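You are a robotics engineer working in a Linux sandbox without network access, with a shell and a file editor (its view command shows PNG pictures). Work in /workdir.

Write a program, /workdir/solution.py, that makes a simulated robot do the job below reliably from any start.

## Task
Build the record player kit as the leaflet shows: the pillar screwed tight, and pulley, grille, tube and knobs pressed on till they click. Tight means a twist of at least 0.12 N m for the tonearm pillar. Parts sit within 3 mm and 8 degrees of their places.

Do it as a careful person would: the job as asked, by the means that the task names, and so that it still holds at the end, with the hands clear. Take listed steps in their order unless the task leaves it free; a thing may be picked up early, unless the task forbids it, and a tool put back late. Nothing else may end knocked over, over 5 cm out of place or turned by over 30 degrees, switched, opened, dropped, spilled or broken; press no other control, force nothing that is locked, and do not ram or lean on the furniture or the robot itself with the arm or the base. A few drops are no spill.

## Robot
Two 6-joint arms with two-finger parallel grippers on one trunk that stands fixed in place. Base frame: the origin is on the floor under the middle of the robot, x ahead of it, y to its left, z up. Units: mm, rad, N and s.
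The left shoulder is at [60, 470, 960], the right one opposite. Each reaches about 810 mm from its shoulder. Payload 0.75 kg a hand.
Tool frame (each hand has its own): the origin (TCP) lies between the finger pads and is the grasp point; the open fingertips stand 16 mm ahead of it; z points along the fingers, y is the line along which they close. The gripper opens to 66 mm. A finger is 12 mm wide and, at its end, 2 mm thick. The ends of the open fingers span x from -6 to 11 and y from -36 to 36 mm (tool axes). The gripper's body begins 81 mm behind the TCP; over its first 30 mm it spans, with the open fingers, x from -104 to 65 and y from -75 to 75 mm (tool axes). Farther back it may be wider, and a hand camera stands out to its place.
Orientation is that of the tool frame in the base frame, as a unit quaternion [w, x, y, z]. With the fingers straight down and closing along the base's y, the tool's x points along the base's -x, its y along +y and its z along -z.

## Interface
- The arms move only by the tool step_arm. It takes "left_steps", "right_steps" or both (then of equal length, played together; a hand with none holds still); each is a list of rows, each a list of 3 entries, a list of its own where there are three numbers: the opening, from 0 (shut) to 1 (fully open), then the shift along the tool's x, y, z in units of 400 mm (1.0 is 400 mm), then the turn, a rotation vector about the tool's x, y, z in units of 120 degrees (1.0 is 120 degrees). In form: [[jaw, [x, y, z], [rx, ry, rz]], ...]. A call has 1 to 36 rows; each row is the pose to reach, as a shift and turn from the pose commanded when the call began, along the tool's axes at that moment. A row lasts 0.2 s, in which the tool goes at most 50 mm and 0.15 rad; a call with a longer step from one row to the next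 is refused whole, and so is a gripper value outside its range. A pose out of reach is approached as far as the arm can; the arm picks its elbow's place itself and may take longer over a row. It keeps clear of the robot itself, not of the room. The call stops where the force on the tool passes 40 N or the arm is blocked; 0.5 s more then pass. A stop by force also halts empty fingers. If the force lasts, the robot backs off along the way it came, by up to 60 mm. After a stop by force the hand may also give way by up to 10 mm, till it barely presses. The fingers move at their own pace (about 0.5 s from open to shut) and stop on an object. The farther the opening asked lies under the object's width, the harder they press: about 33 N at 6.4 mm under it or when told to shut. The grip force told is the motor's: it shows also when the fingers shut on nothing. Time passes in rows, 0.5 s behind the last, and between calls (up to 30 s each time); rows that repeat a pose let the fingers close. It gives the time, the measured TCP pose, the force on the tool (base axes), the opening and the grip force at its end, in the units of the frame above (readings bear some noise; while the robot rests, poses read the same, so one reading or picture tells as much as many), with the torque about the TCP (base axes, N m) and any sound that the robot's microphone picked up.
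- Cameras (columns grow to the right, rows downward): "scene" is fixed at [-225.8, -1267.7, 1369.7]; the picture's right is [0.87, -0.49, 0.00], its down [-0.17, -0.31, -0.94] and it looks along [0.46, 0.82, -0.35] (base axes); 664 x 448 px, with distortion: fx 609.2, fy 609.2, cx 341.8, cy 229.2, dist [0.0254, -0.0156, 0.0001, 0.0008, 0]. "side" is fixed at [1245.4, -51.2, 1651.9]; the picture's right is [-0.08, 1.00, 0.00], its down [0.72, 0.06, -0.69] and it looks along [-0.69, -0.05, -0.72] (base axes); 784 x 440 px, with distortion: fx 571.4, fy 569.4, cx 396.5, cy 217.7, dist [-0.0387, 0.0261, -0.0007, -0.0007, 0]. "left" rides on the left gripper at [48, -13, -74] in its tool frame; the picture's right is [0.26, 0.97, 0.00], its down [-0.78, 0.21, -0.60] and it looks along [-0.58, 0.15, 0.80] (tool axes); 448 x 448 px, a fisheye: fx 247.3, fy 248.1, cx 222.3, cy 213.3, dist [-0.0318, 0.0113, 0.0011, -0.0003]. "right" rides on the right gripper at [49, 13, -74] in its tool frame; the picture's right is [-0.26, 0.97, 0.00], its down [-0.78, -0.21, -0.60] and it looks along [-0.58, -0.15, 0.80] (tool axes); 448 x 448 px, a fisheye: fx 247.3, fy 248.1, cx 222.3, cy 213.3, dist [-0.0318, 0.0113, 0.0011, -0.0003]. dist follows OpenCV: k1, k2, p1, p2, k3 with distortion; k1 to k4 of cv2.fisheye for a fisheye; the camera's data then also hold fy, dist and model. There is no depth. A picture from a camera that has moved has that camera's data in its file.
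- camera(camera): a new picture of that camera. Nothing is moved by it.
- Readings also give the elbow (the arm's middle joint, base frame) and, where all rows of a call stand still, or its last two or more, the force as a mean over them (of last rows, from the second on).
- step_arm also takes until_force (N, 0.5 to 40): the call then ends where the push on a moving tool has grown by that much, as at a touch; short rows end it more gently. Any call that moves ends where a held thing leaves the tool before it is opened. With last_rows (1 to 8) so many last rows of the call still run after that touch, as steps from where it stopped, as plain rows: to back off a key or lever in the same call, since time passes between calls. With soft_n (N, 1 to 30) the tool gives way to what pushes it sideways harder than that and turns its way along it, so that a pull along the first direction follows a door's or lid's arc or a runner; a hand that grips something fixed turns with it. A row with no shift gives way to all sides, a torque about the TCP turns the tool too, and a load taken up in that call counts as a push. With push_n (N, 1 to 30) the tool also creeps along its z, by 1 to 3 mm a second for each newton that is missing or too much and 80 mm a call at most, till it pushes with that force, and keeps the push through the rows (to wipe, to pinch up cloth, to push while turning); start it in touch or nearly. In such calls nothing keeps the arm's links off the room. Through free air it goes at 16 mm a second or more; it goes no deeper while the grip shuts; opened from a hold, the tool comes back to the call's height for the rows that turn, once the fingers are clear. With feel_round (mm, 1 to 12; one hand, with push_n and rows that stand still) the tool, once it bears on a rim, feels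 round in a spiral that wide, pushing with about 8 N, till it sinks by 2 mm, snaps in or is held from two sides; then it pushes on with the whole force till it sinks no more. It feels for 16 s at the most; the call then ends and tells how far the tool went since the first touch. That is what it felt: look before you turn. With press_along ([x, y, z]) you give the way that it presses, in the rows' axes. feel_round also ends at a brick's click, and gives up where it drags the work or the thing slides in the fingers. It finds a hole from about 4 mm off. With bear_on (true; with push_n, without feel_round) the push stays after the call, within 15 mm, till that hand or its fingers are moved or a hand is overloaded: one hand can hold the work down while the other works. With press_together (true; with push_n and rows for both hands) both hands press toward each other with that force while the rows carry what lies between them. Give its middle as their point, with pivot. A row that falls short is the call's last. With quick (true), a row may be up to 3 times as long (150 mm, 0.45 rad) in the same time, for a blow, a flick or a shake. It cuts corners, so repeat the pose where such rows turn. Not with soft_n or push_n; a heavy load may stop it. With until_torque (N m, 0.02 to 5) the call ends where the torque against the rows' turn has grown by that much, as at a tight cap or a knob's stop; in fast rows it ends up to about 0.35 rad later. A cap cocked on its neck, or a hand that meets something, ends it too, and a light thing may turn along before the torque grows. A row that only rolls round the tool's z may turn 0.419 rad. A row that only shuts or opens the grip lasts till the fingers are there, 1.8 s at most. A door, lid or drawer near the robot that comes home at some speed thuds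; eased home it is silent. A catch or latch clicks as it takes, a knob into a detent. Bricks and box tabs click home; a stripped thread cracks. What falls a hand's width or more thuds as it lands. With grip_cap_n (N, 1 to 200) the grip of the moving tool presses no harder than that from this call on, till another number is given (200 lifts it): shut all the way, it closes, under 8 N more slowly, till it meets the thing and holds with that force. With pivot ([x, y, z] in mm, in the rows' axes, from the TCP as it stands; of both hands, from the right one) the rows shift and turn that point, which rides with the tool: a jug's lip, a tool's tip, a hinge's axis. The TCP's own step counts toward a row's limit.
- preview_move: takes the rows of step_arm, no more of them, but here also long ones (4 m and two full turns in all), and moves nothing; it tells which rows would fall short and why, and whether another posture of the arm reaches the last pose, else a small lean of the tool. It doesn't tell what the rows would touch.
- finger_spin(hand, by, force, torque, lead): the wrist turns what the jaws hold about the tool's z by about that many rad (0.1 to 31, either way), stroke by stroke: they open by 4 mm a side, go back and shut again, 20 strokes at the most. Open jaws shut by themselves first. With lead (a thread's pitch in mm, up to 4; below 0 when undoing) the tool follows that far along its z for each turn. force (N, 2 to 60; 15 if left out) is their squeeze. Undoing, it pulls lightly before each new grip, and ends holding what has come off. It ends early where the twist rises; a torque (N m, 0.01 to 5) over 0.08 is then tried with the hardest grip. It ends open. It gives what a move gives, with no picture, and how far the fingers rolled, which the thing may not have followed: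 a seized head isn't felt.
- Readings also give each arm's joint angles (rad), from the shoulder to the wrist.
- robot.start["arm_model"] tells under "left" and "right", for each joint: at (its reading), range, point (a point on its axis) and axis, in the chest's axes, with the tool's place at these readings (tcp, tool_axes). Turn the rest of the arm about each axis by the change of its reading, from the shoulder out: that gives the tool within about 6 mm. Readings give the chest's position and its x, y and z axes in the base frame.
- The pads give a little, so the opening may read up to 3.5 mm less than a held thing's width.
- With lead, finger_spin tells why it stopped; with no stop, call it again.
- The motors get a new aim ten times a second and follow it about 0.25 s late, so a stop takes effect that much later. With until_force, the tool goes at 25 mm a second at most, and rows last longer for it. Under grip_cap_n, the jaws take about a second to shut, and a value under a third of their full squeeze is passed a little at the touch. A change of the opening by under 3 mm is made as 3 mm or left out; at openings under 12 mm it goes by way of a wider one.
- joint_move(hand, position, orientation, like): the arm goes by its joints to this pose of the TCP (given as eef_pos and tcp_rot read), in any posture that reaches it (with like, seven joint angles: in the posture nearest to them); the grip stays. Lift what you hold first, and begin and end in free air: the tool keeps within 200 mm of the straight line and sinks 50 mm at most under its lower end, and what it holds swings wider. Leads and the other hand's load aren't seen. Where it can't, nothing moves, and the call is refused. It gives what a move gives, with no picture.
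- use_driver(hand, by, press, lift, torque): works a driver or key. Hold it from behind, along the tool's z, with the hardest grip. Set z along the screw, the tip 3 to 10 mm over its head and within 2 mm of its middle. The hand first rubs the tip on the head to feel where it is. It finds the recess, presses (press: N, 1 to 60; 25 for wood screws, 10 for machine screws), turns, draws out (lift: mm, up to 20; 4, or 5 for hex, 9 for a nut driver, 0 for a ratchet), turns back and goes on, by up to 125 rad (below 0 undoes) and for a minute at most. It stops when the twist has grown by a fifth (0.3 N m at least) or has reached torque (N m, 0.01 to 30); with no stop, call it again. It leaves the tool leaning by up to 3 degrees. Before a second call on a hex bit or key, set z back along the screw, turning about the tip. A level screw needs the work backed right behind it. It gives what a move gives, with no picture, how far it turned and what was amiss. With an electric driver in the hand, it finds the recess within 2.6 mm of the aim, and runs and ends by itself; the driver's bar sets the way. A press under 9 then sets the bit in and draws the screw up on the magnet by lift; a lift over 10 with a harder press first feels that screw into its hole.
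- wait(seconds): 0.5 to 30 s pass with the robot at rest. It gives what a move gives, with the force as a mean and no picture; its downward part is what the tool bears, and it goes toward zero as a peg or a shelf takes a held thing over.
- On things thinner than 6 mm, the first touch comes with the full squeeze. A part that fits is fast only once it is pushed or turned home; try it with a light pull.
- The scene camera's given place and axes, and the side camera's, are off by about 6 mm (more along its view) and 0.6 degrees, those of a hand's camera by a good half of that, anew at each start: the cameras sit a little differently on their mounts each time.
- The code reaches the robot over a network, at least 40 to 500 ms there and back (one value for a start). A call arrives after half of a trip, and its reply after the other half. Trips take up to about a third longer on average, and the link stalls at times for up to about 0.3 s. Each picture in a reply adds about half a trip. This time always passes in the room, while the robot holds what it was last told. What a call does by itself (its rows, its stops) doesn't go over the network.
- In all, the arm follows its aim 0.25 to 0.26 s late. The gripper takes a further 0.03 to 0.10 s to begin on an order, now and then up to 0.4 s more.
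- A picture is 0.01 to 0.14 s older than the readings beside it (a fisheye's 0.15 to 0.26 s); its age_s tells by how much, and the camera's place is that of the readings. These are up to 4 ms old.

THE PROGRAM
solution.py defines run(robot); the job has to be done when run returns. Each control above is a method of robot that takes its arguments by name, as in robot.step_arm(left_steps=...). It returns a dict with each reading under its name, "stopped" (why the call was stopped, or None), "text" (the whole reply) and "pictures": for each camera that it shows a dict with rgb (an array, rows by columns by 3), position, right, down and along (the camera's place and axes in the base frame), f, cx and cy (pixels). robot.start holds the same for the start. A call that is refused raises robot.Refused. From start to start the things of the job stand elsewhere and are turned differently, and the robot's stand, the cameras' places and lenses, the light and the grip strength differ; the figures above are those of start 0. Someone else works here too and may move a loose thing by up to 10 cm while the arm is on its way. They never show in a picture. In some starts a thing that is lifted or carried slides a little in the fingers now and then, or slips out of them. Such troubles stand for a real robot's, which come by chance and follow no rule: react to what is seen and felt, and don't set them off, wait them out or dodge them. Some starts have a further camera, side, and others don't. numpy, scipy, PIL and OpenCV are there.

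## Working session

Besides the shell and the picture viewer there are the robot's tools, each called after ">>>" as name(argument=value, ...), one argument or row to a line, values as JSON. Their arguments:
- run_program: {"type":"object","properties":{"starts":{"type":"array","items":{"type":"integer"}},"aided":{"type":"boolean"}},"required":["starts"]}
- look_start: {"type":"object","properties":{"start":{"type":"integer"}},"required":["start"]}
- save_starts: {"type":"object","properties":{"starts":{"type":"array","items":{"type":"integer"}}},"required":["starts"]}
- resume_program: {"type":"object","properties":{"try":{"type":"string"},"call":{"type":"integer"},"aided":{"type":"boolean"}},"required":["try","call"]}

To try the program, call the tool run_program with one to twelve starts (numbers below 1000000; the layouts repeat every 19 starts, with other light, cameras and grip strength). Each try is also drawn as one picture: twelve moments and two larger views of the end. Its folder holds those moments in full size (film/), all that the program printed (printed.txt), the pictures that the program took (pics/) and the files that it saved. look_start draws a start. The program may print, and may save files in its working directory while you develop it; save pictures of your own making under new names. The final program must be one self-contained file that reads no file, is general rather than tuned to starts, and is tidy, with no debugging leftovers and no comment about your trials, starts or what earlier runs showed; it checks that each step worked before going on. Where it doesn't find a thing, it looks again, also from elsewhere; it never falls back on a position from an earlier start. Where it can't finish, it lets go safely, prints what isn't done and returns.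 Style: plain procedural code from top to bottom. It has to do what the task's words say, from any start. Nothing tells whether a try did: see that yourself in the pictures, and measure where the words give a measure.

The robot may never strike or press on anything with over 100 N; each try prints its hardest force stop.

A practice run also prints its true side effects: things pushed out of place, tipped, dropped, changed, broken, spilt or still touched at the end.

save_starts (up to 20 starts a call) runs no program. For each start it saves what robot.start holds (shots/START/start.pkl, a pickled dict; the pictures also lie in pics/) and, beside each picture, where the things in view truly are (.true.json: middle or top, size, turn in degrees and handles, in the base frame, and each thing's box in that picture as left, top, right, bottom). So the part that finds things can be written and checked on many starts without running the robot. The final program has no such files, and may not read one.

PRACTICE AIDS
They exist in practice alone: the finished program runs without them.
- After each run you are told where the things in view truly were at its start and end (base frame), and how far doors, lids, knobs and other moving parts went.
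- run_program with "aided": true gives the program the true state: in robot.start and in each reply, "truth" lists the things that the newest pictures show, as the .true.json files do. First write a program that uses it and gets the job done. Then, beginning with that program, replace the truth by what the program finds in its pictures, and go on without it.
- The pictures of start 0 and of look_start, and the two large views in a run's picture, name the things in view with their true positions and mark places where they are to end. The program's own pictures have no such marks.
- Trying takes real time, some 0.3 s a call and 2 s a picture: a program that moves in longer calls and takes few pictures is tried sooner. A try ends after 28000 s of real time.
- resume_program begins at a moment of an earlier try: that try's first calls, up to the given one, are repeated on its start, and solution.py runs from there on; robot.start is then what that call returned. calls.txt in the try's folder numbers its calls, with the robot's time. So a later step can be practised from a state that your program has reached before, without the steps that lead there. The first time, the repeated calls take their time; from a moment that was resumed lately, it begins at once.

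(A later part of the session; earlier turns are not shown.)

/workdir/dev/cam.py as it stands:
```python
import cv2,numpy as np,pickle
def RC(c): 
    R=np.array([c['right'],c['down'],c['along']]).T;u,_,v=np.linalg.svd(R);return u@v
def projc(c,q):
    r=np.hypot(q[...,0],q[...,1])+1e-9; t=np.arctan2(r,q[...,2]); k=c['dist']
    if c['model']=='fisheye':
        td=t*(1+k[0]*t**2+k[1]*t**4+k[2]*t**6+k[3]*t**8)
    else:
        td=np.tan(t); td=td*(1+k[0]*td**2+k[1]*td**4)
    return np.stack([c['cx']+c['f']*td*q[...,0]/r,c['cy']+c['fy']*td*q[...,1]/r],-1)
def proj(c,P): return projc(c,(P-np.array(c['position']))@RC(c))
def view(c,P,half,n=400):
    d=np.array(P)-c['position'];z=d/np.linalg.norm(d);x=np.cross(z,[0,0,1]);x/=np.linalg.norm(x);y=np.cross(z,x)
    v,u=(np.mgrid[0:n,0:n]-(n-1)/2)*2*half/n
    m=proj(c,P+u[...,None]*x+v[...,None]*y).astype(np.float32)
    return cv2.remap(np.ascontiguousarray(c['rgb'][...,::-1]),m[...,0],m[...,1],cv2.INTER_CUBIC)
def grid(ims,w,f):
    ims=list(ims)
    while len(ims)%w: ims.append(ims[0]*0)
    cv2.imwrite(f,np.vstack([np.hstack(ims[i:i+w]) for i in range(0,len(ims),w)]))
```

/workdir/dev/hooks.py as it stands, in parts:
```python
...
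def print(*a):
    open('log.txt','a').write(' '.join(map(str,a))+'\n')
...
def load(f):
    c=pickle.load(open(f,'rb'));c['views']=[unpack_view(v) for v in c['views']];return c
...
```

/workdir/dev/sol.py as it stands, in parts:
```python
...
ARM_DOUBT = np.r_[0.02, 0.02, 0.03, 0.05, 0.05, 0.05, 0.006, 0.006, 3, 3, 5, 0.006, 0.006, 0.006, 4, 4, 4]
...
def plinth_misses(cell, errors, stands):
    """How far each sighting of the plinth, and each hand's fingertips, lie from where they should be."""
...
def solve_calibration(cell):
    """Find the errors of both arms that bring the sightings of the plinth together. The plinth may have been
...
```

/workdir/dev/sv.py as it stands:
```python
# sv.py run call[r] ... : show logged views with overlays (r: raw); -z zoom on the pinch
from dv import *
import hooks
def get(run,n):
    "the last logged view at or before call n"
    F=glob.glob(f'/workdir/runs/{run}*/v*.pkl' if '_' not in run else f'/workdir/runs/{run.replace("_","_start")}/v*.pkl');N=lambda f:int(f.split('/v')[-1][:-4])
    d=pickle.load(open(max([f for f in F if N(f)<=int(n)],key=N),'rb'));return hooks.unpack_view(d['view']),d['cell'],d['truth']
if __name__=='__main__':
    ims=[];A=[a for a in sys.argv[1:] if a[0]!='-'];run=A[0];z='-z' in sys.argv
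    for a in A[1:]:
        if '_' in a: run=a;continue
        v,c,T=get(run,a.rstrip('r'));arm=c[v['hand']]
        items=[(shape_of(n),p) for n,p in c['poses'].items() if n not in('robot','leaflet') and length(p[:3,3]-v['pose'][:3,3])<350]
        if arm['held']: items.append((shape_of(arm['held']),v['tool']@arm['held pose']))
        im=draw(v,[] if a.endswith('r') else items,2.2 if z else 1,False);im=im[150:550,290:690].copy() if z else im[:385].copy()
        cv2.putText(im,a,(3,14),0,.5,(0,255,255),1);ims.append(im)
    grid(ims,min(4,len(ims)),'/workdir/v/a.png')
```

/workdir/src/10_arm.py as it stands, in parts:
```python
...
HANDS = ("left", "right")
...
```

```bash
cd /workdir; cat src/50_moving.py; cat dev/tail_a.py dev/hooks.py dev/sum.py dev/lg.sh
```

```text
# ---------------------------------------------------------------- moving and looking

OVERHEAD = TABLE + 105    # no loose thing stands as high as this


def clearance(solids, tools, points, enough):
    """How near the points of each tool pose come to the solids, up to a distance that is enough."""
    cloud = transform(tools, points).reshape(-1, 3)
    least = np.full(len(cloud), float(enough))
    extents = dot(np.abs(solids["frame"][:, :3, :3]), solids["half"][:, None]) + enough
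    lows, highs = solids["frame"][:, :3, 3] - extents, solids["frame"][:, :3, 3] + extents
    x, y, z = cloud.T.copy()
    for index in np.flatnonzero(np.all((lows < cloud.max(0, initial=-1e9)) & (highs > cloud.min(0, initial=1e9)), 1)):
        low, high = lows[index], highs[index]
        close = np.flatnonzero((z < high[2]) & (x > low[0]) & (x < high[0]) & (y > low[1]) & (y < high[1]))
        least[close] = np.minimum(least[close], gaps(solids[index:index + 1], cloud[close])[0])
    return least.reshape(len(tools), len(points)).min(1)


def carried_points(arm):
    """Points of the hand and of the part in it."""
    held = [transform(arm["held pose"], shape_of(arm["held"])["hull"][::skip] * [share, share, 1])
            for skip, share in ((1, 1), (3, 0.7), (4, 0.4), (9, 0.15)) if arm["held"]]
    return np.vstack([hand_points(max(arm["jaw"], arm["width"])), *held])


def swing(cell, hand, joints):
    """Go through free air to these joints, in an arch that is high enough."""
    arm = cell[hand]
    share = np.linspace(0, 1, 41)[:, None]
    rise = np.clip(np.sin(np.pi * share) * 1.4, 0, 1)
    onward = (1 - np.cos(np.pi * np.clip(1.3 * share - 0.15, 0, 1))) / 2
    points, solids = carried_points(arm), obstacles(cell)
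    for lift in (0, 0.05, 0.1, 0.16, 0.24, 0.35):
        path = arm["joints"] + onward * (joints - arm["joints"]) + rise * lift * np.array([0, -1, 0, 0, 0.6, 0])
        tools = tool_at(arm, path)
        room = np.minimum(clearance(solids, tools, points, 30), transform(tools, points)[..., 2].min(1) - TABLE - 30)
        if np.all(room >= np.minimum(np.where(share[:, 0] < 0.5, room[0], room[-1]) - 2 + 25 * rise[:, 0] ** 2, 25)):
            break
    play(cell, hand, aims_along(arm, paced(path, 30 if arm["held"] else 45), afresh=True))
    if arm["astray"]:
        jump(cell, hand, joints)


def park(cell, hand):
    if not cell[hand]["parked"]:
        swing(cell, hand, park_joints(cell[hand]))
    cell[hand]["parked"] = True


def travel(cell, hand, joints):
    """Go to these joints, with the other arm out of the way."""
    park(cell, OTHER[hand])
    cell[hand]["parked"] = False
    swing(cell, hand, joints)


def hold_still(cell, hand, rows, **options):
    play(cell, hand, [cell[hand]["aim"]] * rows, **options)


def look(cell, hand):
    """A new view from a hand's camera, taken once the arm is at rest."""
    arm = cell[hand]
    for _ in range(4):
        before = arm["read"]
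        hold_still(cell, hand, 1)
        if length(arm["read"][:3, 3] - before[:3, 3]) < 1:
            break
    return make_view(arm, cell["robot"].camera(camera=hand)["pictures"][hand])


def viewpoints(cell, hand, places, distances):
    """Joints from which the camera may look at some places, the lines of sight, and which of these are free."""
    arm, count = cell[hand], 2500
    draw = cell["dice"].uniform
    tools = tool_pose(np.zeros(3), draw(-np.pi, np.pi, count), draw(0, 0.85, count), draw(-np.pi, np.pi, count))
    target = arm["mount"][:3, 3] + draw(*distances, (count, 1)) * [-0.25, 0, 0.97]
    tools[:, :3, 3] = cell["dice"].choice(places, count) - dot(tools[:, :3, :3], target[:, None])
    joints, points = joints_for(arm, tools), hand_points(JAW_OPEN)
    good = within_limits(joints) & (joints[:, 2] > 0.5) & (transform(tools, points)[..., 2].min(1) > OVERHEAD)
    good[good] = clearance(obstacles(cell), tools[good], points, 30) > 25
    cameras = tools[good] @ arm["mount"]
    pixels = lens(arm["open view"], transform(inverse(cameras), places))
    return joints[good], cameras[:, None, :3, 3] - places, sample(cv2.erode(arm["open view"]["free"], np.ones((41, 41)), borderValue=0), pixels)


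def visit(cell, hand, stations):
    """Look from each of these sets of joints, the nearest first, with the fingers open."""
    arm, stations = cell[hand], list(stations)
    arm["jaw"] = JAW_OPEN
    while stations:
        travel(cell, hand, stations.pop(np.argmin([length((joints - arm["joints"]) * [2, 2, 1, 1, 1, 1]) for joints in stations])))
        yield look(cell, hand)


def look_over(cell, hand, places, count, sides=ring_round(2 * UP, 1)):
    """Views that together show these places closely and from these sides."""
    joints, sights, free = viewpoints(cell, hand, places, (150, 300))
    solids, centre = obstacles(cell), places.mean(0, keepdims=True)
    screened = hidden(solids[gaps(solids, centre)[:, 0] > 2], centre + sights.mean(1), centre.repeat(len(joints), 0))
    worth = np.maximum(unit(sights) @ unit(sides).T, 0) ** 8 * (free * (200 / length(sights)) ** 2 / (1 + screened[:, None]))[..., None]
    chosen = []
    for _ in range(min(count, len(joints))):
        way = length(joints[:, None] - np.vstack([cell[hand]["joints"], joints[chosen]])).min(1)
        gain = (np.sqrt(worth + worth[chosen].sum(0)) - np.sqrt(worth[chosen].sum(0))).sum((1, 2))
        chosen.append((gain / (10 + way)).argmax())
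    return list(visit(cell, hand, joints[chosen]))


def calibrate(cell, hand):
    """Find the plinth, look at it in very different postures, and solve for the arm's errors."""
    arm = cell[hand]
    side = np.sign(arm["shoulder"][1, 3])
    for x, y, spin in ((480, 110, 0.0), (430, 50, 0.6), (510, 200, -0.6), (380, 160, 0.0)):
        arm["open view"] = next(visit(cell, hand, [joints_for(arm, tool_pose([x, y * side, 1040], -0.7 * side, 0.35, spin))]))
        if learn_from(cell, arm["open view"]):
            break
    else:
        raise Setback("the plinth doesn't show")
    joints = viewpoints(cell, hand, transform(cell["poses"]["plinth"], 40 * level(np.arange(6.0))), (200, 320))[0]
    joints, chosen = joints[np.abs(joints[:, 5]) < 2], [arm["joints"]]
    for _ in range(6):
        chosen.append(joints[length((joints[:, None] - np.array(chosen)) * [2, 1, 1, 1, 2, 0.6]).min(1).argmax()])
    for view in visit(cell, hand, chosen[1:]):
        learn_from(cell, view)
    steady = np.median([view["rgb"] for view in cell["views"] if view["hand"] == hand], 0)
    fingers = dict(view, rgb=steady, pose=HERE, free=np.ones_like(view["free"]))
    arm["fingertips"] = refine([fingers], fingertip_shape(), inverse(arm["mount"]), stiffness(0.004, 3), reaches=(10, 6, 3, 2, 1.5))[0]
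    solve_calibration(cell)


def nearest_hand(cell, place):
    return min(HANDS, key=lambda hand: length(place - cell[hand]["shoulder"][:3, 3]))


def active_hand(cell, place):
    """The hand that is at work, or else the one nearer to a place."""
    return next((hand for hand in HANDS if not cell[hand]["parked"]), nearest_hand(cell, place))


def reachable_field(cell, hand):
    """Places all over the part of the table that a hand can work on."""
    places = FIELD[::8, ::8].reshape(-1, 3)
    return places[length(places - cell[hand]["shoulder"][:3, 3]) < 790]


def survey(cell):
    """Calibrate both arms, look over the table, and find everything on it."""
    poses = cell["poses"]
    for hand, side in zip(HANDS, (1, -1)):
        calibrate(cell, hand)
        places, tray = reachable_field(cell, hand), hand + " tray"
        places = places[(places[:, 0] > 320) & (gaps(obstacles(cell, ("left tray",)), places).min(0) > 0)]
        for view in look_over(cell, hand, places, 5):
            learn_from(cell, view)
        poses[tray] = find_furniture(cell, tray, cell["views"], (550, poses["plinth"][1, 3] + 310 * side, TABLE + TRAY_HEIGHT))
        poses["leaflet"] = find_furniture(cell, "leaflet", cell["views"], (730, poses["plinth"][1, 3], TABLE))
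        for view in look_over(cell, hand, places[gaps(placed(SHAPES[tray]["solids"], poses[tray]), places)[0] < 70], 9):
            learn_from(cell, view)
    for name in ("left tray", "right tray", "leaflet"):
        poses[name] = find_furniture(cell, name, cell["views"], poses[name][:3, 3])
    for name in SEARCH_ORDER:
        spot(cell, name, cell["views"])
    cell["views"].clear()


def examine(cell, name, pose):
    """Look closely at what seems to be a part, and at the hub and the pillar broadside. Gives its score and pose."""
    place = middle(name, pose)
    sides = ring_round(0 * UP, 1) @ pose[:3, :3].T if name in TWO_ENDED else ring_round(1.2 * UP, 1)
    views = look_over(cell, nearest_hand(cell, place), ring_round(place, radius_of(name)), 4, sides)
    if not views:
        return 0.0, pose
    poses = [pose, find_at(cell, name, views, place)[1]]
    return polish(cell, name, views, best_of(cell, name, views, [pose for pose in poses if pose is not None])[1])


def spot(cell, name, views):
    """Note where some views show a part, if they do. One that has long been sought needs less proof."""
    best, found = LIKELY if cell["searches"][name] < 2 else EXPECTED, None
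    for score, pose in candidates(cell, name, views)[:3]:
        if best < CLEAR and (found is None or score > best / 2):
            score, pose = examine(cell, name, pose) if score < CLEAR or name in TWO_ENDED else (score, pose)
            best, found = (score, pose) if score > best else (best, found)
    if found is not None:
        hull = transform(found, shape_of(name)["hull"])
        found = offset(found, np.clip((floor_at(cell, hull) - hull[:, 2]).max(), 0, 1.5) * UP)
        cell["poses"][name] = flipped(name, found) if name in EVEN_ENDED and found[2, 2] < 0 else found


def run(robot, real=run):
    import sys,traceback;sys.path.insert(0,'/workdir/dev');import hooks
    G=globals();hooks.wrap(robot,G);cell=hooks.resume(robot,G);hooks.spies(G);G['PATIENCE']=14
    try:
        if cell is None: return real(robot)
        exec(open('/workdir/dev/pre.py').read())
        build(cell)
    except Exception:
        print('CRASH',traceback.format_exc())
import pickle,numpy as np,time,os,glob,json
np.set_printoptions(precision=1,suppress=True,linewidth=220)
def print(*a):
    open('log.txt','a').write(' '.join(map(str,a))+'\n')
def pv(v):
    m=float(v['rgb'].max());return dict(v,rgb=(v['rgb']*(255/m)+.5).astype(np.uint8),scale=m/255)
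def pack(cell,views=True):
    c={k:v for k,v in cell.items() if k not in('robot',)};c['reply']={'clock':cell['reply'].get('clock')}
    c['views']=[v.get('file') or pv(v) for v in cell['views']] if views else []
    for h in('left','right'):
        c[h]=dict(c[h])
        if 'open view' in c[h]: c[h]['open view']={k:v for k,v in c[h]['open view'].items() if k!='rgb'}
    return c
def unpack_view(v):
    if isinstance(v,str): v=dict(pickle.load(open(v,'rb'))['view'],file=v)
    v['rgb']=v['rgb'].astype(np.float32)*np.float32(v['scale']);return v
def load(f):
    c=pickle.load(open(f,'rb'));c['views']=[unpack_view(v) for v in c['views']];return c
IDX='/workdir/dev/index.txt'
def key(c): return [*c['left']['read'][:3,3],*c['right']['read'][:3,3]]
S={'n':0,'truth':{},'t0':time.time()}
def checkpoint(cell,label):
    f=os.path.abspath('ck%d.pkl'%S['arm_n']);pickle.dump(pack(cell),open(f,'wb'))
    open(IDX,'a').write(json.dumps([f,S['arm_n'],key(cell)])+'\n');print('== %s: call %d, clock %.0f, cpu %.0f, real %.0f'%(label,S['arm_n'],cell['reply']['clock'],time.process_time(),time.time()-S['t0']))
def resume(robot,G):
    st=robot.start
    if st['clock']<1: return None
    k=np.r_[st['left_eef_pos'],st['right_eef_pos']];I=[json.loads(l) for l in open(IDX)];I=[i for i in I if os.path.exists(i[0])][::-1]
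    f,n,kk=min(I,key=lambda i:round(np.abs(k-i[2]).sum(),1));print('resume',f,n,np.abs(k-kk).max().round(1));S['n']=S['arm_n']=n
    cell=load(f);cell['robot']=robot;cell.setdefault('fitted',{});cell.setdefault('clicks',0);cell.setdefault('fast',{n:True for n in cell['fitted']})
    if '/dev/cell' in f: cell['poses']=pickle.load(open(f.replace('/cell','/found'),'rb'))
    for h in('left','right'): cell[h].setdefault('push',np.zeros(3))
    for v in cell['views']: G['place_view'](cell[v['hand']],v)
    G['note_readings'](cell,st);return cell
def wrap(robot,G):
    for m in('step_arm','joint_move','camera','finger_spin','wait','preview_move','use_driver'):
        def mk(m,f):
            def g(**k):
                S['n']+=1;r=f(**k)
                if m not in('camera','preview_move'): S['arm_n']=S['n']
                if m=='camera': S['truth']={**S['truth'],**{t['name']:t for t in r.get('truth',[])}}
                extra={a:b for a,b in r.items() if a not in('text','clock','pictures','truth') and not a.startswith(('left','right','chest','stops so')) and b}
                if extra or m=='finger_spin' or 'push_n' in k: print('  #%d'%S['n'],' | '.join(l for l in r['text'].split('\n') if not l.startswith(('left','right','chest','clock','stops so'))).replace('; the commanded pose is now the measured one','').replace('it sank and bears again, or is held from two sides','SANK').replace('tool went since the first touch','went').replace('stopped in row','row'))
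                return r
            return g
        setattr(robot,m,mk(m,getattr(robot,m)))
    look=G['look']
    def look2(cell,hand):
        v=look(cell,hand);f=os.path.abspath('v%d.pkl'%S['n']);c=pack(cell,False);c.pop('sightings');c.pop('truth',0)
        pickle.dump({'view':pv(v),'cell':c,'truth':S['truth']},open(f,'wb'));v['file']=f;return v
    G['look']=look2
def spy(G,name,fmt):
    f=G[name]
    def g(*a,**k):
        r=f(*a,**k);s=fmt(r,*a,**k)
        if s: print('  #%d %s %s'%(S['n'],name,s))
        return r
    G[name]=g
TN={'speaker':'small speaker','tonearm':'tonearm','motor':'small motor','tube':'amplifier tube'}
def truth_of(T,n):
    r=[t for t in T if (t['name']==TN[n] if n in TN else n.split()[0] in t['name'])];return r[-1] if r and 'knob' not in n else None
def true_miss(G,n):
    T=list(S['truth'].values());t,p=truth_of(T,n),truth_of(T,'plinth')
    if t and p: return 'TRUE %s tilt %s'%(G['transform'](G['inverse'](G['on_table'](*p['centre'][:2],np.radians(p['yaw']))),np.array(t['centre'])),t.get('tilt'))
def true_off(G,c,n):
    T=list(S['truth'].values());t,p=truth_of(T,n),truth_of(T,'plinth')
    if n not in c['poses']: return 'NOT FOUND true %s'%(t and [t['centre'],t.get('tilt')])
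    m=G['middle'](n,c['poses'][n]);tilt=np.degrees(np.arccos(c['poses'][n][2,2].clip(-1,1)))
    return 'at %s t%.0f'%(m.round(),tilt)+(' true off %s t%s'%((t['centre']-m).round(),t.get('tilt')) if t else '')
def spies(G):
    G['print']=print
    tw=lambda p:G['to_twist'](p)*[57.3,57.3,57.3,1,1,1];tr=G['transform'];inv=G['inverse']
    ag=G['agreement'];A=[]
    def ag2(*a,**k):
        r=ag(*a,**k);A.append(r);del A[:-12];return r
    G['agreement']=ag2
    spy(G,'grasp',lambda r,c,h,g,*a:'seen %.2f miss %s width %s'%(A[-1] if A else 0,tr(inv(g)@c[h]['tool'],G['PINCH'])-G['PINCH'],c[h]['width']))
    spy(G,'plan_pick',lambda r,c,n:'%s %s w%d/%d pitch %.0f lean %.0f cost %.1f %s'%(n,r['hand'],r['width'],r['span'],np.degrees(np.arccos(-r['hold'][2,2].clip(-1,1))),np.degrees(np.arccos(-r['tool'][2,2].clip(-1,1))),r['cost'],true_off(G,c,n)))
    spy(G,'plan_put',lambda r,c,h,s:'%s lean %.0f'%('seat' if r[1] else 'stop %s'%r[0][:2,3].round(),np.degrees(np.arccos(-(r[0]@inv(c[h]['held pose']))[2,2].clip(-1,1)))))
    spy(G,'plan_slide',lambda r,c,s:'%s %s -> %s (goal %s)'%(r[0],r[2][0,:2,3],r[2][-1,:2,3],s[-1,:2,3]))
    spy(G,'locate_plinth',lambda r,c,h:'%s yaw %.1f'%(c['poses']['plinth'][:2,3],np.degrees(G['heading'](c['poses']['plinth'][:3,0]))))
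    spy(G,'candidates',lambda r,c,n,v:'%s %s'%(n,[round(float(x[0]),2) for x in r[:3]]) if not r or r[0][0]<.3 else '');spy(G,'rake',lambda r,c,n:n)
    spy(G,'examine',lambda r,c,n,*a:'%s %.2f'%(n,r[0])+(' ends %.2f %.2f'%tuple(A[-2:]) if n in('hub','pillar') else ''))
    spy(G,'spot',lambda r,c,n,v:n+' '+true_off(G,c,n))
    spy(G,'put_aside',lambda r,*a:'ok')
    spy(G,'inspect',lambda r,c,n:'%s %.2f at %s err %s %s'%(n,max(A[-len(np.arange(0,G['KIT'][n]['depth']+3,4)):]),G['middle'](n,c['fitted'][n]),np.array(G['seat_error'](c,n))*[1,1,57.3],true_miss(G,n)) if n in c['fitted'] else '%s NOT SEEN %s'%(n,true_miss(G,n)))
    spy(G,'track_plinth',lambda r,*a:'NONE' if r is None else '')
    f=G['sight_held']
    def sh(c,v):
        a=c[v['hand']];p=a['held pose'];f(c,v);print('  #%d held %.2f moved %s w %s tilt %.0f/%s'%(S['n'],ag([v],G['shape_of'](a['held']),v['tool']@a['held pose']),tw(G['shift'](*-G['PINCH'])@a['held pose']@inv(p)@G['shift'](*G['PINCH']))[[1,3,5]],a['width'],np.degrees(np.arccos(min(1,(a['tool']@a['held pose'])[2,2]))),(truth_of(S['truth'].values(),a['held']) or {}).get('tilt')))
    G['sight_held']=sh
    eh=G['empty_hands']
    def eh2(c):
        eh(c)
        if S.get('ck')!=S['arm_n'] and not c['views']: S['ck']=S['arm_n'];checkpoint(c,next((s for s in G['STEPS'] if s not in c['done']),'end'))
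        if os.path.exists('STOP') or os.path.exists('/workdir/dev/STOP'): G['PATIENCE']=0;raise G['Setback']('dev stop')
    G['empty_hands']=eh2
    pl=G['play']
    def play(c,h,aims,**k):
        a=c[h];a0,j0=a['aim'],a['joints'];r=pl(c,h,aims,**k)
        open('trace.txt','a').write('#%d %s n%d daim %s dq %s lead %s F %s w %s\n'%(S['n'],h[0],len(aims),(a['aim']-a0)*1e3,(a['joints']-j0)*1e3,(a['aim']-a['joints']-G['sag'](a,a['joints']))*1e3,c['reply'][h+'_ft_force'],a['width']))
        R=c['reply'];open('raw.txt','a').write(json.dumps([S['n'],h,a['held'],list(a['aim']),list(a['joints']),R[h+'_joint angles'],R[h+'_ft_force'],R[h+'_torque'],list(a['push'])])+'\n')
        return r
    G['play']=play
# sum.py run [starts]: anomalies only
import sys,glob,re,numpy as np
NOM={'motor':(-105,-36,1),'bush':(-55,0,-3),'pulley':(-105,-36,17),'idler':(-92,-17,18),'hub':(-55,0,20),'platter':(-55,0,32),'adapter':(-55,0,42),'rest':(55,-28,22),'pillar':(55,62,24),'tonearm':(55,9,52),'counterweight':(55,89,52),'cartridge':(55,-74,53),'tube':(112,5,24),'speaker':(112,72,-2),'grille':(112,72,8)}
for d in sorted(glob.glob(f'/workdir/runs/{sys.argv[1]}_start*')):
    s=d.split('start')[1]
    if sys.argv[2:] and s not in sys.argv[2:]: continue
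    L=open(d+'/log.txt').read().split('\n');o=[];last={};n=0;picks={};ins={}
    for l in L:
        m=re.match(r'  #(\d+) (.*)',l)
        if m: n,l=int(m[1]),m[2]
        l=re.sub(r' +',' ',l).replace('[ ','[').replace('. ',' ').replace('.]',']')
        m=re.match(r'inspect (knob \d|\w+) .*?(?:TRUE \[(.*)\] tilt (\d+))?$',l)
        if m:
            ins[m[1]]=ins.get(m[1],0)+1
            if m[2]: last[m[1]]=(np.array(m[2].split(),float)-NOM[m[1]],int(m[3]))
        m=re.match(r'plan_pick (knob \d|\w+)',l)
        if m: picks[m[1]]=picks.get(m[1],0)+1
        if l.startswith('Setback'): o.append('%d:%s'%(n,l[13:70]))
        elif 'NOT SEEN' in l or 'NOT FOUND' in l: o.append('%d:%s'%(n,l.split('TRUE')[0].split('true')[0].strip()))
        elif l.startswith('spot') and re.search(r'off \[.*\d\d.*\]',l): o.append('%d:%s'%(n,re.sub(r' at \[.*?\]','',l)))
        elif 'limit' in l or 'blocked' in l: o.append('%d:FORCESTOP'%n)
        elif 'out of reach' in l: o.append('%d:reach'%n)
        elif 'heard' in l and not re.search('heard: (snap|click)$',l): o.append('%d:%s'%(n,l[l.find('heard'):][:30]))
        elif l.startswith(('Not done','The record','Stopped','CRASH')): o.append(l[:40])
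    ck=[l for l in L if l.startswith('==')]
    print(s,'L%d'%(int(s)%19),ck[-1][3:] if ck else '','|','; '.join(o),'| picks',{k:v for k,v in picks.items() if v>1+(k in('pillar','tube'))},'| off',{k:(v.round().tolist(),t) for k,(v,t) in last.items() if np.linalg.norm(v)>2.5 or (t>4 and k!='counterweight')})
#!/bin/bash
# lg.sh run_start [from [to]] : compact log
f=/workdir/runs/${1/_/_start}/log.txt
awk -v a=${2:-0} -v b=${3:-99999} '{if(match($0,/^  #[0-9]+/))n=substr($0,4,RLENGTH-3)+0; if(n>=a&&n<=b)print}' $f | grep -v "^==" | grep -v "spot.*true off \[ *-\?[0-9]\. *-\?[0-9]\. *-\?[0-9]\.\]\|spot knob . at" | cut -c1-170 | sed 's/^ *//; s/  */ /g; s/\[ /[/g; s/ | row 2 ([a-z]* hand)//; s/\. / /g; s/\.\]/]/g; s/plan_//; s/reach_in //; s/true off/off/' | awk '/ (pick|inspect|slide|candidates|locate_plinth) |^Setback/{printf "\n"} {printf "%s; ",$0} END{print ""}'
```

```bash
cd /workdir; ls runs | tail -30; dev/lg.sh 039_5706 0 330 | cut -c1-900; cat dev/rp.py
```

```text
025_start0
026_start0
027_start0
028_start0
029_start0
030_start0
031_start0
032_start1901
032_start1902
032_start1904
032_start1908
032_start1909
032_start1912
032_start1916
032_start1918
036_start1908
037_start1908
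038_start1908
039_start1918
039_start5700
039_start5701
039_start5702
039_start5703
039_start5704
039_start5705
039_start5706
039_start5707
039_start5709
039_start5713
039_start5716
#129 spot platter at [611 270 766] t1 off [-11 10 -1] t0; 
#129 candidates motor [0.24]; #142 examine motor 0.38; #142 spot bush at [481 203 759] t0 off [-11 9 -0] t0; #154 examine hub 0.39 ends 0.18 0.09; #154 spot hub at [476 319 770] t44 off [-14 7 -0] t44; #154 spot grille at [585 -443 753] t1 off [5 10 0] t0; #154 spot rest at [588 -321 781] t0 off [2 11 1] t0; #154 spot pulley at [712 -346 747] t88 off [2 13 0] t90; #154 spot speaker at [670 -418 758] t0 off [4 12 0] t2; #154 spot tube at [741 -303 751] t90 off [2 14 0] t92; 
#154 candidates pillar [0.24, 0.23, 0.16]; #167 examine pillar 0.33 ends 0.21 0.10; #167 spot pillar at [634 -307 758] t90 off [2 12 -1] t90; #167 spot counterweight at [646 -349 758] t89 off [4 12 -0] t63; 
#167 slide left [483.4 -26.8] -> [356 -16] (goal [356 -16]); 
Setback: the fingers missed the plinth; 
#186 locate_plinth [484.7 -31.7] yaw 164.8; 
#186 slide left [484.7 -31.7] -> [356 -16] (goal [356 -16]); #200 row 1 (left hand): the force on the tool passed its limit at 40 N (the readings are from after the stop); 
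Setback: the fingers missed the plinth; 
#206 locate_plinth [484.9 -34 ] yaw 164.2; 
#206 slide left [484.9 -34 ] -> [356 -16] (goal [356 -16]); #219 grasp seen 0.74 miss [-7.1 0.7 -5.2] width 40.6; #220 row 2 (left hand): the held thing left the tool; 
#226 locate_plinth [472.4 -43.4] yaw 161.0; 
#226 slide right [472.4 -43.4] -> [356 -16] (goal [356 -16]); #240 grasp seen 0.76 miss [0.8 -0 -7.2] width 41.9; #245 row 4 (right hand): the held thing left the tool; 
#251 locate_plinth [389.1 -33.5] yaw 149.3; 
#251 pick motor left w30/30 pitch 60 lean 21 cost 4.6 at [422 124 755] t81 off [-9 7 0] t81; 
Setback: the fingers missed the motor; 
#263 locate_plinth [420.8 -34.4] yaw 147.8; 
#273 pick motor left w30/30 pitch 60 lean 20 cost 4.5 at [427 127 755] t80 off [-9 7 -0] t81; 
Setback: the fingers missed the motor; 
#284 locate_plinth [420.7 -33.6] yaw 148.0; 
# replay helpers: survey views of a run with the calibration at call n
from dv import *
from sv import get
import hooks
from t3 import truth_of
def replay(run,n,first=0):
    v,c,T=get(run,n);F=glob.glob(f'/workdir/runs/{run.replace("_","_start")}/v*.pkl');N=lambda f:int(f.split('/v')[-1][:-4])
    V=[dict(hooks.unpack_view(f),n=N(f)) for f in sorted(F,key=N) if first<=N(f)<=int(n)]
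    for v in V: place_view(c[v['hand']],v)
    return c,V,list(T.values())
if __name__=='__main__':
  ims=[]
  for a in sys.argv[1:]:
    run,n,name,*first=a.split(':');c,V,T=replay(run,n,int(first[0]) if first else 0);c['poses'].pop(name,0);t=truth_of(T,name);tc=np.array(t['centre']);print(a,tc,t['tilt'],len(V))
    for pl,h in itertools.islice(likely_places(c,name,V),6):
        s,p=find_at(c,name,V,pl);print('  %s heat %.2f score %.2f'%(pl,h,s),p is not None and (middle(name,p)-tc).round(),p is not None and np.degrees(np.arccos(p[2,2])).round())
    s,p=find_at(c,name,V,tc*[1,1,0]+754*UP);print('  at truth %.2f'%s,(middle(name,p)-tc).round(),np.degrees(np.arccos(p[2,2])).round())
    B=best_views(V,tc,radius_of(name),4,obstacles(c));print('  agree',[round(agreement([v],shape_of(name),p,obstacles(c)),2) for v in B])
    ims+=[crop(v,shape_of(name),p,230,str(v['n']),radius_of(name)+18,i>0) for i,v in enumerate(B[:1]+B+B)][:5]
  grid(ims,5,'/workdir/v/a.png')
```

```bash
cd /workdir; cat src/30_vision.py
```

```text
# ---------------------------------------------------------------- pictures

TABLE_COLOUR = np.array([0.502, 0.57, 0.545], np.float32)
FIELD = np.stack(np.meshgrid(np.arange(200, 800, 4.0), np.arange(-600, 680, 4.0), [TABLE + 14], indexing="ij"), -1)[:, :, 0]


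def lens(view, local):
    """The pixels of points that are given in the camera's frame."""
    radial = length(local[..., :2]) + 1e-9
    angle = np.arctan2(radial, local[..., 2])
    scale = angle * np.polyval(view["bend"], angle ** 2) / radial
    return (local[..., :2] * scale[..., None] * view["focal"] + view["centre"]).astype(np.float32)


def project(view, points, pose=HERE):
    return lens(view, transform(inverse(view["pose"]) @ pose, points))


def sample(image, pixels, mode=cv2.INTER_LINEAR):
    if not pixels.size:
        return np.zeros(pixels.shape[:-1] + image.shape[2:], image.dtype)
    values = cv2.remap(image, pixels.reshape(len(pixels), -1, 2).astype(np.float32), None, mode)
    return values.reshape(pixels.shape[:-1] + image.shape[2:])


def make_view(arm, picture):
    """A hand camera's picture with its pose, the pixels that the hand leaves free, and colours balanced on the table.
    What is burnt out stays white."""
    tool = make_pose((camera_pose(picture) @ inverse(arm["given_mount"]))[:3, :3], arm["read"][:3, 3])
    view = {"hand": arm["hand"], "joints": solve_joints(inverse(arm["shoulder"]) @ tool), "width": arm["width"],
            "focal": np.array([picture["f"], picture["fy"]]), "centre": np.array([picture["cx"], picture["cy"]]),
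            "bend": np.r_[picture["dist"][::-1], 1.0]}
    place_view(arm, view)
    rgb = picture["rgb"].astype(np.float32)
    pixels = project(view, FIELD[::3, ::3])
    colours = sample(cv2.blur(rgb, (5, 5)), pixels)
    gains = TABLE_COLOUR / (colours[(sample(view["free"], pixels) > 0) & (colours.max(-1) < 250)] + 1)
    if "tint" not in arm:
        greenness = np.minimum(gains[:, 0], gains[:, 2]) / gains[:, 1]
        arm["tint"] = np.median((gains / gains[:, 1:2])[greenness > np.median(greenness)], 0)
    table = np.abs(gains / gains[:, 1:2] - arm["tint"]).max(1) < 0.04
    if table.sum() > 50:
        arm["gain"] = np.percentile(gains[table, 1], 40)
    burnt = np.maximum(rgb - 240, 0) / 15
    view["rgb"] = np.float32(arm["gain"] * (rgb * arm["tint"] + burnt * (280 * arm["tint"].max() - 255 * arm["tint"])))
    return view


def place_view(arm, view):
    """Give a view the pose and the finger mask that follow from its arm's calibration."""
    view["tool"] = tool_at(arm, view["joints"])
    view["pose"] = view["tool"] @ arm["mount"]
    free = np.zeros((448, 448), np.uint8)
    cv2.circle(free, tuple(int(v) for v in view["centre"]), 247, 1, -1)
    free[385:] = 0
    for finger in project(view, finger_sections(np.linspace(15.5, -75, 13), view["width"]), view["tool"]):
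        for ends in zip(finger, finger[1:]):
            cv2.fillConvexPoly(free, cv2.convexHull(np.vstack(ends).round().astype(np.int32)), 0)
    view["free"] = cv2.erode(free, np.ones((5, 5)), borderValue=0)


def likeness(colours, finish, glare=1.0):
    """How well colours suit a finish, from 0 to 1."""
    if not colours.size:
        return np.zeros(colours.shape[:-1])
    hsv = cv2.cvtColor(np.maximum(colours, 0).reshape(1, -1, 3), cv2.COLOR_RGB2HSV).reshape(colours.shape)
    hue, saturation, value = np.moveaxis(hsv, -1, 0)
    saturation = saturation * np.minimum(value / 0.3, 1)
    own_hue, spread, pale, vivid, dim, bright, credit = np.moveaxis(LOOKS[finish], -1, 0)
    toward, aside = saturation * np.cos(np.radians(hue - own_hue)), saturation * np.sin(np.radians(hue - own_hue))
    misses = ((np.abs(aside) - 0.025) / (0.03 + np.radians(spread) * np.abs(toward)) - 0.5,
              np.maximum((pale - toward) / (0.04 + 0.4 * np.abs(pale)), (toward - vivid) / (0.04 + 0.4 * vivid)),
              np.maximum(dim - value, value - bright) / 0.1)
    white = np.clip((colours.min(-1) - 0.56) / 0.06, 0, 1)
    return np.maximum(np.prod([np.clip(1 - miss, 0, 1) for miss in misses], 0), glare * credit * white)


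def hidden(solids, eye, points):
    """Which points lie behind one of the solids."""
    frames = inverse(solids["frame"])
    start = transform(frames, points + 1.5 * unit(eye - points))
    ray = transform(frames, np.atleast_2d(eye)) - start + 1e-9
    half = solids["half"][:, None] - 0.25
    enter = np.maximum(((-np.sign(ray) * half - start) / ray).max(-1), 0)
    leave = np.minimum(((np.sign(ray) * half - start) / ray).min(-1), 1)
    nearest = np.clip(-dot(start[..., :2], ray[..., :2]) / dot(ray[..., :2], ray[..., :2]), enter, leave)
    return ((enter < leave) & (gaps_within(solids, start + nearest[..., None] * ray) < -0.2)).any(0)


def facing(table, eye):
    """Which samples of a shape face the eye (one or an array of eyes), and which lie on its silhouette."""
    sight = eye[..., None, :] - table["point"]
    if table.dtype == SKIN:
        front = dot(unit(sight), table["out"]) > 0.3
        return front, front
    one, other = dot(sight, table["face"]) > 0, dot(sight, table["other face"]) > 0
    return (one != other) | (one & other & table["sharp"]), one != other


def in_sight(view, shape, kind, pose, blockers):
    """The edge or skin samples that a view shows, whether they lie on the silhouette, and their pixels."""
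    eye = transform(inverse(pose), view["pose"][:3, 3])
    front, contour = facing(shape[kind], eye)
    table, contour = shape[kind][front], contour[front]
    pixels = project(view, table["point"], pose)
    seen = sample(view["free"], pixels, cv2.INTER_NEAREST) > 0
    solids = opaque(np.concatenate([shape["solids"], placed(blockers, inverse(pose))]))
    seen[seen] = ~hidden(solids, eye, table["point"][seen])
    return table[seen], contour[seen], pixels[seen], eye


# ---------------------------------------------------------------- fitting shapes to pictures

def edge_clues(view, shape, pose, blockers, reach, swell=0.0):
    """For each edge sample in sight: how a twist or a swelling of the shape moves it across itself (pixels),
    its worth, and the offsets and strengths of the picture's edges within reach of it."""
    edges, contour, pixels, eye = in_sight(view, shape, "edges", pose, blockers)
    across = unit(np.cross(edges["point"] - eye, edges["along"]))
    across *= np.sign(dot(across, edges["out"]))[:, None]
    along = unit(project(view, edges["point"] + 0.3 * edges["along"], pose) - pixels)
    normal = along[:, ::-1] * [1, -1]
    gain = dot(project(view, edges["point"] + 0.3 * across, pose) - pixels, normal) / 0.3
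    normal *= np.sign(gain)[:, None]
    steps = np.arange(-reach - 2.5, reach + 2.6, 0.5)
    lines = pixels[:, None] + (steps + swell * np.abs(gain)[:, None])[..., None] * normal[:, None]
    one, other = (sample(view["rgb"], lines + side * along[:, None], cv2.INTER_CUBIC) for side in (-0.75, 0.75))
    colours = (one + other) / 2
    light = np.where((edges["finish"] == METAL)[:, None, None], colours, colours ** 2)
    slope = length(light[:, 5:-3] - light[:, 3:-5] + light[:, 6:-2] - light[:, 2:-6])
    contrast = np.maximum(length(colours[:, 7:-1] - colours[:, 1:-7]) - length(one - other)[:, 4:-4], 0)
    contrast /= 0.05 + 0.15 * colours[:, 4:-4].max(-1)
    like = likeness(colours, edges["finish"][:, None])
    inside = like[:, :-8]
    suits = np.where(contour[:, None], 0.2 + 0.35 * inside + 0.45 * np.clip(inside - like[:, 8:], 0, 1), 0.6)
    free = sample(view["free"], lines, cv2.INTER_NEAREST)[:, 4:-4]
    before, peak, after = slope[:, :-2], slope[:, 1:-1], slope[:, 2:]
    strength = (peak >= before) * (peak > after) * (suits * free * contrast ** 2 / (1 + contrast ** 2))[:, 1:-1]
    offsets = steps[5:-5] + 0.25 * np.clip((after - before) / np.maximum(2 * peak - before - after, 1e-6), -1, 1)
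    jut = dot(across, edges["out"])
    offsets += (np.abs(gain) * edges["bevel"] * np.where(contour, jut - 1, 0.3 * jut))[:, None]
    moves = np.c_[np.cross(edges["point"], across), across, np.ones(len(edges))] * np.abs(gain)[:, None]
    return moves, np.where(contour, 1.0, 0.4), offsets, strength


def stiffness(turns, shifts):
    """The information in a pose that is known to so many rad and mm."""
    return np.diag(np.r_[np.ones(3) * turns, np.ones(3) * shifts] ** -2.0)


def refine(views, shape, pose, trust, blockers=NO_SOLIDS, reaches=(5, 3, 2, 1.5), slack=0.001):
    """Draw a shape onto the edges in the views, which may show it fatter or leaner by some slack.
    Gives its pose and the information that they hold on it."""
    start, swell, trust = pose, 0.0, block_diag(trust, slack ** -2)
    for reach in reaches:
        moves, worth, offsets, strength = map(np.concatenate, zip(*[edge_clues(view, shape, pose, blockers, reach, swell) for view in views]))
        rows, change, strayed = np.arange(len(moves)), np.zeros(7), np.r_[to_twist(inverse(start) @ pose), swell]
        for spread in reach * np.array([0.7, 0.6, 0.5, 0.4, 0.35]):
            pull = strength / (1 + ((offsets - (moves @ change)[:, None]) / spread) ** 2) ** 1.5
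            best = pull.argmax(1)
            weighted = moves.T * (worth * pull[rows, best] / spread ** 2)
            information = weighted @ moves
            change = np.linalg.solve(information + trust, weighted @ offsets[rows, best] - trust @ strayed)
        pose, swell = pose @ from_twist(change), swell + change[6]
    return pose, information[:6, :6]


def agreement(views, shape, pose, blockers=NO_SOLIDS):
    """How well the views bear out a shape at a pose by its edges and colours, from 0 to 1."""
    found, sought, alike, tried = 0.0, 5.0, 0.0, 1.0
    for view in views:
        _, worth, offsets, strength = edge_clues(view, shape, pose, blockers, 2)
        found += worth @ (strength * np.exp(-0.5 * offsets ** 2)).max(1)
        sought += worth.sum()
        skin, _, pixels, _ = in_sight(view, shape, "skin", pose, blockers)
        alike += likeness(sample(view["rgb"], pixels), skin["finish"]).sum()
        tried += len(skin)
    return found / sought * alike / tried


def floor_maps(view, centre, count, grain, finishes):
    """A view laid onto a level grid: its edges in eight directions and its likeness to some finishes.
    Each map is zero where the view tells nothing."""
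    steps = np.arange(-2 * count, 2 * count + 1) * grain / 2
    pixels = project(view, centre + np.stack(np.broadcast_arrays(steps[:, None], steps, 0), -1))
    colours = cv2.GaussianBlur(sample(view["rgb"], pixels), (3, 3), 0.6)
    by_x, by_y = np.gradient(colours, axis=(0, 1))
    cosine, sine = dot(by_x, by_x) - dot(by_y, by_y), 2 * dot(by_x, by_y)
    size = np.hypot(cosine, sine) + 0.04 ** 2
    maps = [cv2.dilate(np.maximum(cosine * c + sine * s, 0) ** 2 / size ** 2, np.ones((3, 3)))[::2, ::2] - 0.25
            for c, s, _ in level(np.arange(8) * np.pi / 4).tolist()]
    maps += [likeness(colours[::2, ::2], finish) - 0.6 for finish in finishes]
    return np.array(maps, np.float32) * sample(view["free"], pixels[::2, ::2], cv2.INTER_NEAREST)


def search(views, shape, poses, span, grain, count):
    """Slide a shape in each of these poses over the views, up to span sideways. Gives the best few poses."""
    centre = transform(poses, shape["hull"].mean(0)).mean(0)
    slide = int(span / grain)
    extent = slide + int(1.6 * length(shape["hull"] - shape["hull"].mean(0)).max() / grain) + 4
    finishes = np.unique(shape["skin"]["finish"])
    scores = np.zeros((len(poses), 2 * slide + 1, 2 * slide + 1))
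    for view in views:
        maps = floor_maps(view, centre, extent, grain, finishes)
        windows = np.lib.stride_tricks.sliding_window_view(maps, scores.shape[1:], (1, 2))
        eye = view["pose"][:3, 3]
        eyes = transform(inverse(poses), eye)
        for table in (shape["edges"], shape["skin"]):
            which, index = np.nonzero(facing(table, eyes)[1])
            seen = ~hidden(opaque(shape["solids"]), eyes[which], table["point"][index])
            which, shown = which[seen], table[index[seen]]
            rays = dot(poses[which, :3, :3], shown["point"][:, None]) + poses[which, :3, 3] - eye
            spots = (eye - centre + rays * (centre[2] - eye[2]) / rays[:, 2:])[:, :2]
            cells = np.clip(np.round(spots / grain).astype(int) + extent - slide, 0, 2 * (extent - slide))
            if table.dtype == EDGE:
                across = np.cross(rays, dot(poses[which, :3, :3], shown["along"][:, None]))
                layers = np.round(heading(across) * 8 / np.pi).astype(int) % 8
            else:
                layers = 8 + np.searchsorted(finishes, shown["finish"])
            for rows in np.split(np.arange(len(which)), np.flatnonzero(np.diff(which)) + 1):
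                scores[which[rows[:1]]] += windows[layers[rows], cells[rows, 0], cells[rows, 1]].sum(0) / (len(rows) + 1)
    scores = scores.reshape(len(poses), -1)
    x, y = np.array(np.divmod(scores.argmax(1), 2 * slide + 1)) - slide
    best = []
    for pose in (shift(x * grain, y * grain, 0) @ poses)[np.argsort(-scores.max(1))]:
        if len(best) < count and all(np.sum(pose[:3, :3] * other[:3, :3]) < 2.75 for other in best):
            best.append(pose)
    return best
```

```bash
cd /workdir/dev; export OMP_NUM_THREADS=1; cat dv.py sv.py; cat > cal.py <<'E'
# cal.py run_start: replay the calibration of the survey
from dv import *
from sv import get
import hooks
def views(run):
    F=glob.glob(f'/workdir/runs/{run.replace("_","_start")}/v*.pkl');N=lambda f:int(f.split('/v')[-1][:-4])
    for f in sorted(F,key=N): yield N(f),f
if __name__=='__main__':
  for run in sys.argv[1:]:
    ck=sorted(glob.glob(f'/workdir/runs/{run.replace("_","_start")}/ck*.pkl'),key=lambda f:int(f.split('/ck')[-1][:-4]))[1]
    c=pickle.load(open(ck,'rb'));c['views']=[]
    print(run,ck,len(c['sightings']))
    J={}
    for n,f in views(run):
        if n>135: break
        d=pickle.load(open(f,'rb'));J[n]=(d['view']['joints'],d['truth'].get(next(k for k in d['truth'] if 'plinth' in k)))
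    mv=solve_calibration(c);st=mv.cumsum(0);er=np.r_[c['left']['errors'],c['right']['errors']]
    ms=plinth_misses(c,er,st)
    for s,m,x in zip(c['sightings'],ms,st):
        n=min(J,key=lambda n:np.abs(J[n][0]-s['joints']).sum());t=J[n][1]
        print(n,s['hand'][0],(x*[1,1,57.3]).round(1),'true',t['centre'][:2],t['yaw'],'res %.1f'%np.sqrt(np.mean(m**2)))
    for h in HANDS: print(h,(c[h]['errors']/ARM_DOUBT).round(1))
E
python3 cal.py 039_5706 039_5705
```

```text
import sys,pickle,time,glob
sys.path.insert(0,'/workdir/dev')
from sol import *
import sol
from cam import grid
np.set_printoptions(precision=2,suppress=True,linewidth=200)
def bgr(v): return np.clip(v['rgb'][...,::-1]*300,0,255).astype(np.uint8)
def draw(v,items,scale=1.5,mask=True):
    im=bgr(v)
    if mask: im[cv2.morphologyEx(v['free'],cv2.MORPH_GRADIENT,np.ones((2,2)))>0]=(255,0,255)
    im=cv2.resize(im,None,fx=scale,fy=scale,interpolation=cv2.INTER_CUBIC)
    for shape,pose in items:
        e,c,px,_=in_sight(v,shape,'edges',pose,NO_SOLIDS)
        for p,k in zip((px+.5)*scale-.5,c): cv2.circle(im,(int(p[0]*8),int(p[1]*8)),6,(0,0,255) if k else (0,200,0),-1,cv2.LINE_AA,3)
    return im
def crop(v,shape,pose,n=240,text='',half=None,dots=True):
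    H=transform(pose,shape['hull']);P=(H.max(0)+H.min(0))/2;half=half or length(H-P).max()+6
    eye=v['pose'][:3,3];z=unit(P-eye);x=unit(np.cross(v['pose'][:3,1],z));y=np.cross(z,x)
    b,a=(np.mgrid[0:n,0:n]-(n-1)/2)*2*half/n
    m=project(v,P+a[...,None]*x+b[...,None]*y);im=cv2.remap(bgr(v),m,None,cv2.INTER_CUBIC)
    if dots:
        e,c,px,_=in_sight(v,shape,'edges',pose,NO_SOLIDS);q=transform(pose,e['point'])-eye
        uv=np.c_[q@x,q@y]/(q@z)[:,None]*length(P-eye)*n/2/half+(n-1)/2
        for p,k in zip(uv,c): cv2.circle(im,(int(p[0]*8),int(p[1]*8)),7,(255,0,255) if k else (0,200,0),-1,cv2.LINE_AA,3)
    cv2.putText(im,text,(2,11),0,.4,(0,0,0),3);cv2.putText(im,text,(2,11),0,.4,(255,255,255),1)
    return im
# sv.py run call[r] ... : show logged views with overlays (r: raw); -z zoom on the pinch
from dv import *
import hooks
def get(run,n):
    "the last logged view at or before call n"
    F=glob.glob(f'/workdir/runs/{run}*/v*.pkl' if '_' not in run else f'/workdir/runs/{run.replace("_","_start")}/v*.pkl');N=lambda f:int(f.split('/v')[-1][:-4])
    d=pickle.load(open(max([f for f in F if N(f)<=int(n)],key=N),'rb'));return hooks.unpack_view(d['view']),d['cell'],d['truth']
if __name__=='__main__':
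    ims=[];A=[a for a in sys.argv[1:] if a[0]!='-'];run=A[0];z='-z' in sys.argv
    for a in A[1:]:
        if '_' in a: run=a;continue
        v,c,T=get(run,a.rstrip('r'));arm=c[v['hand']]
        items=[(shape_of(n),p) for n,p in c['poses'].items() if n not in('robot','leaflet') and length(p[:3,3]-v['pose'][:3,3])<350]
        if arm['held']: items.append((shape_of(arm['held']),v['tool']@arm['held pose']))
        im=draw(v,[] if a.endswith('r') else items,2.2 if z else 1,False);im=im[150:550,290:690].copy() if z else im[:385].copy()
        cv2.putText(im,a,(3,14),0,.5,(0,255,255),1);ims.append(im)
    grid(ims,min(4,len(ims)),'/workdir/v/a.png')
039_5706 /workdir/runs/039_start5706/ck166.pkl 26
5 l [483.4 -26.8 165.2] true [479.0, -19.0] 167.0 res 0.8
8 l [483.4 -26.8 165.2] true [479.0, -19.0] 167.0 res 1.4
11 l [483.4 -26.8 165.2] true [479.0, -19.0] 167.0 res 1.8
14 l [483.4 -26.8 165.2] true [479.0, -19.0] 167.0 res 2.2
17 l [483.4 -26.8 165.2] true [479.0, -19.0] 167.0 res 1.4
20 l [483.4 -26.8 165.2] true [479.0, -19.0] 167.0 res 2.7
23 l [483.4 -26.8 165.2] true [479.0, -19.0] 167.0 res 2.9
26 l [483.4 -26.8 165.2] true [479.0, -19.0] 167.0 res 1.4
29 l [483.4 -26.8 165.2] true [479.0, -19.0] 167.0 res 1.1
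32 l [483.4 -26.8 165.2] true [479.0, -19.0] 167.0 res 2.1
41 l [483.4 -26.8 165.2] true [479.0, -19.0] 167.0 res 1.5
47 l [483.4 -26.8 165.2] true [479.0, -19.0] 167.0 res 1.5
50 l [483.4 -26.8 165.2] true [479.0, -19.0] 167.0 res 1.6
53 l [483.4 -26.8 165.2] true [479.0, -19.0] 167.0 res 0.5
59 l [483.4 -26.8 165.2] true [479.0, -19.0] 167.0 res 0.8
69 r [483.4 -26.8 165.2] true [479.0, -19.0] 167.0 res 1.0
72 r [483.4 -26.8 165.2] true [479.0, -19.0] 167.0 res 0.5
75 r [483.4 -26.8 165.2] true [479.0, -19.0] 167.0 res 0.3
78 r [483.4 -26.8 165.2] true [479.0, -19.0] 167.0 res 0.6
81 r [483.4 -26.8 165.2] true [479.0, -19.0] 167.0 res 0.2
84 r [483.4 -26.8 165.2] true [479.0, -19.0] 167.0 res 0.7
87 r [483.4 -26.8 165.2] true [479.0, -19.0] 167.0 res 0.4
90 r [483.4 -26.8 165.2] true [479.0, -19.0] 167.0 res 0.6
96 r [483.4 -26.8 165.2] true [479.0, -19.0] 167.0 res 0.7
105 r [483.4 -26.8 165.2] true [479.0, -19.0] 167.0 res 0.5
114 r [483.4 -26.8 165.2] true [479.0, -19.0] 167.0 res 0.4
left [-1.5 -0.9  0.2  0.4 -1.9  0.8  1.   1.5 -0.6 -0.  -0.8 -0.8  0.5  0.4  0.9  0.9  0.4]
right [-1.9 -0.1  0.2  1.   0.6  1.5  0.4 -0.   0.6  0.  -0.1 -0.8  0.1  0.2  0.8  0.2  2.1]
039_5705 /workdir/runs/039_start5705/ck254.pkl 24
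5 l [546.8  62.9 -90.9] true [550.0, 70.0] -90.0 res 0.3
8 l [546.8  62.9 -90.9] true [550.0, 70.0] -90.0 res 0.2
11 l [546.8  62.9 -90.9] true [550.0, 70.0] -90.0 res 0.5
14 l [546.8  62.9 -90.9] true [550.0, 70.0] -90.0 res 0.5
17 l [546.8  62.9 -90.9] true [550.0, 70.0] -90.0 res 0.4
20 l [546.8  62.9 -90.9] true [550.0, 70.0] -90.0 res 0.5
23 l [546.8  62.9 -90.9] true [550.0, 70.0] -90.0 res 0.3
26 l [546.8  62.9 -90.9] true [550.0, 70.0] -90.0 res 4.6
39 l [546.8  62.9 -90.9] true [550.0, 70.0] -90.0 res 0.5
45 l [546.8  62.9 -90.9] true [550.0, 70.0] -90.0 res 0.5
48 l [546.8  62.9 -90.9] true [550.0, 70.0] -90.0 res 0.4
54 l [546.8  62.9 -90.9] true [550.0, 70.0] -90.0 res 0.4
60 l [546.8  62.9 -90.9] true [550.0, 70.0] -90.0 res 0.3
70 r [546.8  62.9 -90.9] true [550.0, 70.0] -90.0 res 0.8
74 r [546.8  62.9 -90.9] true [550.0, 70.0] -90.0 res 0.5
77 r [546.8  62.9 -90.9] true [550.0, 70.0] -90.0 res 1.2
80 r [546.8  62.9 -90.9] true [550.0, 70.0] -90.0 res 0.3
83 r [546.8  62.9 -90.9] true [550.0, 70.0] -90.0 res 0.7
86 r [546.8  62.9 -90.9] true [550.0, 70.0] -90.0 res 0.7
89 r [546.8  62.9 -90.9] true [550.0, 70.0] -90.0 res 0.9
107 r [546.8  62.9 -90.9] true [550.0, 70.0] -90.0 res 0.8
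113 r [546.8  62.9 -90.9] true [550.0, 70.0] -90.0 res 0.8
116 r [546.8  62.9 -90.9] true [550.0, 70.0] -90.0 res 0.3
125 r [546.8  62.9 -90.9] true [550.0, 70.0] -90.0 res 0.9
left [-0.4 -0.   0.  -0.5 -0.4 -0.1  0.3 -0.2 -0.3  0.4 -0.1  0.7  0.8  0.5  0.4 -0.2  2.3]
right [-1.3 -0.1  0.1  0.6  1.2  0.2  0.4  0.3  0.3 -0.4 -0.2  0.2  0.2  0.1  0.1 -1.2 -1.5]
```

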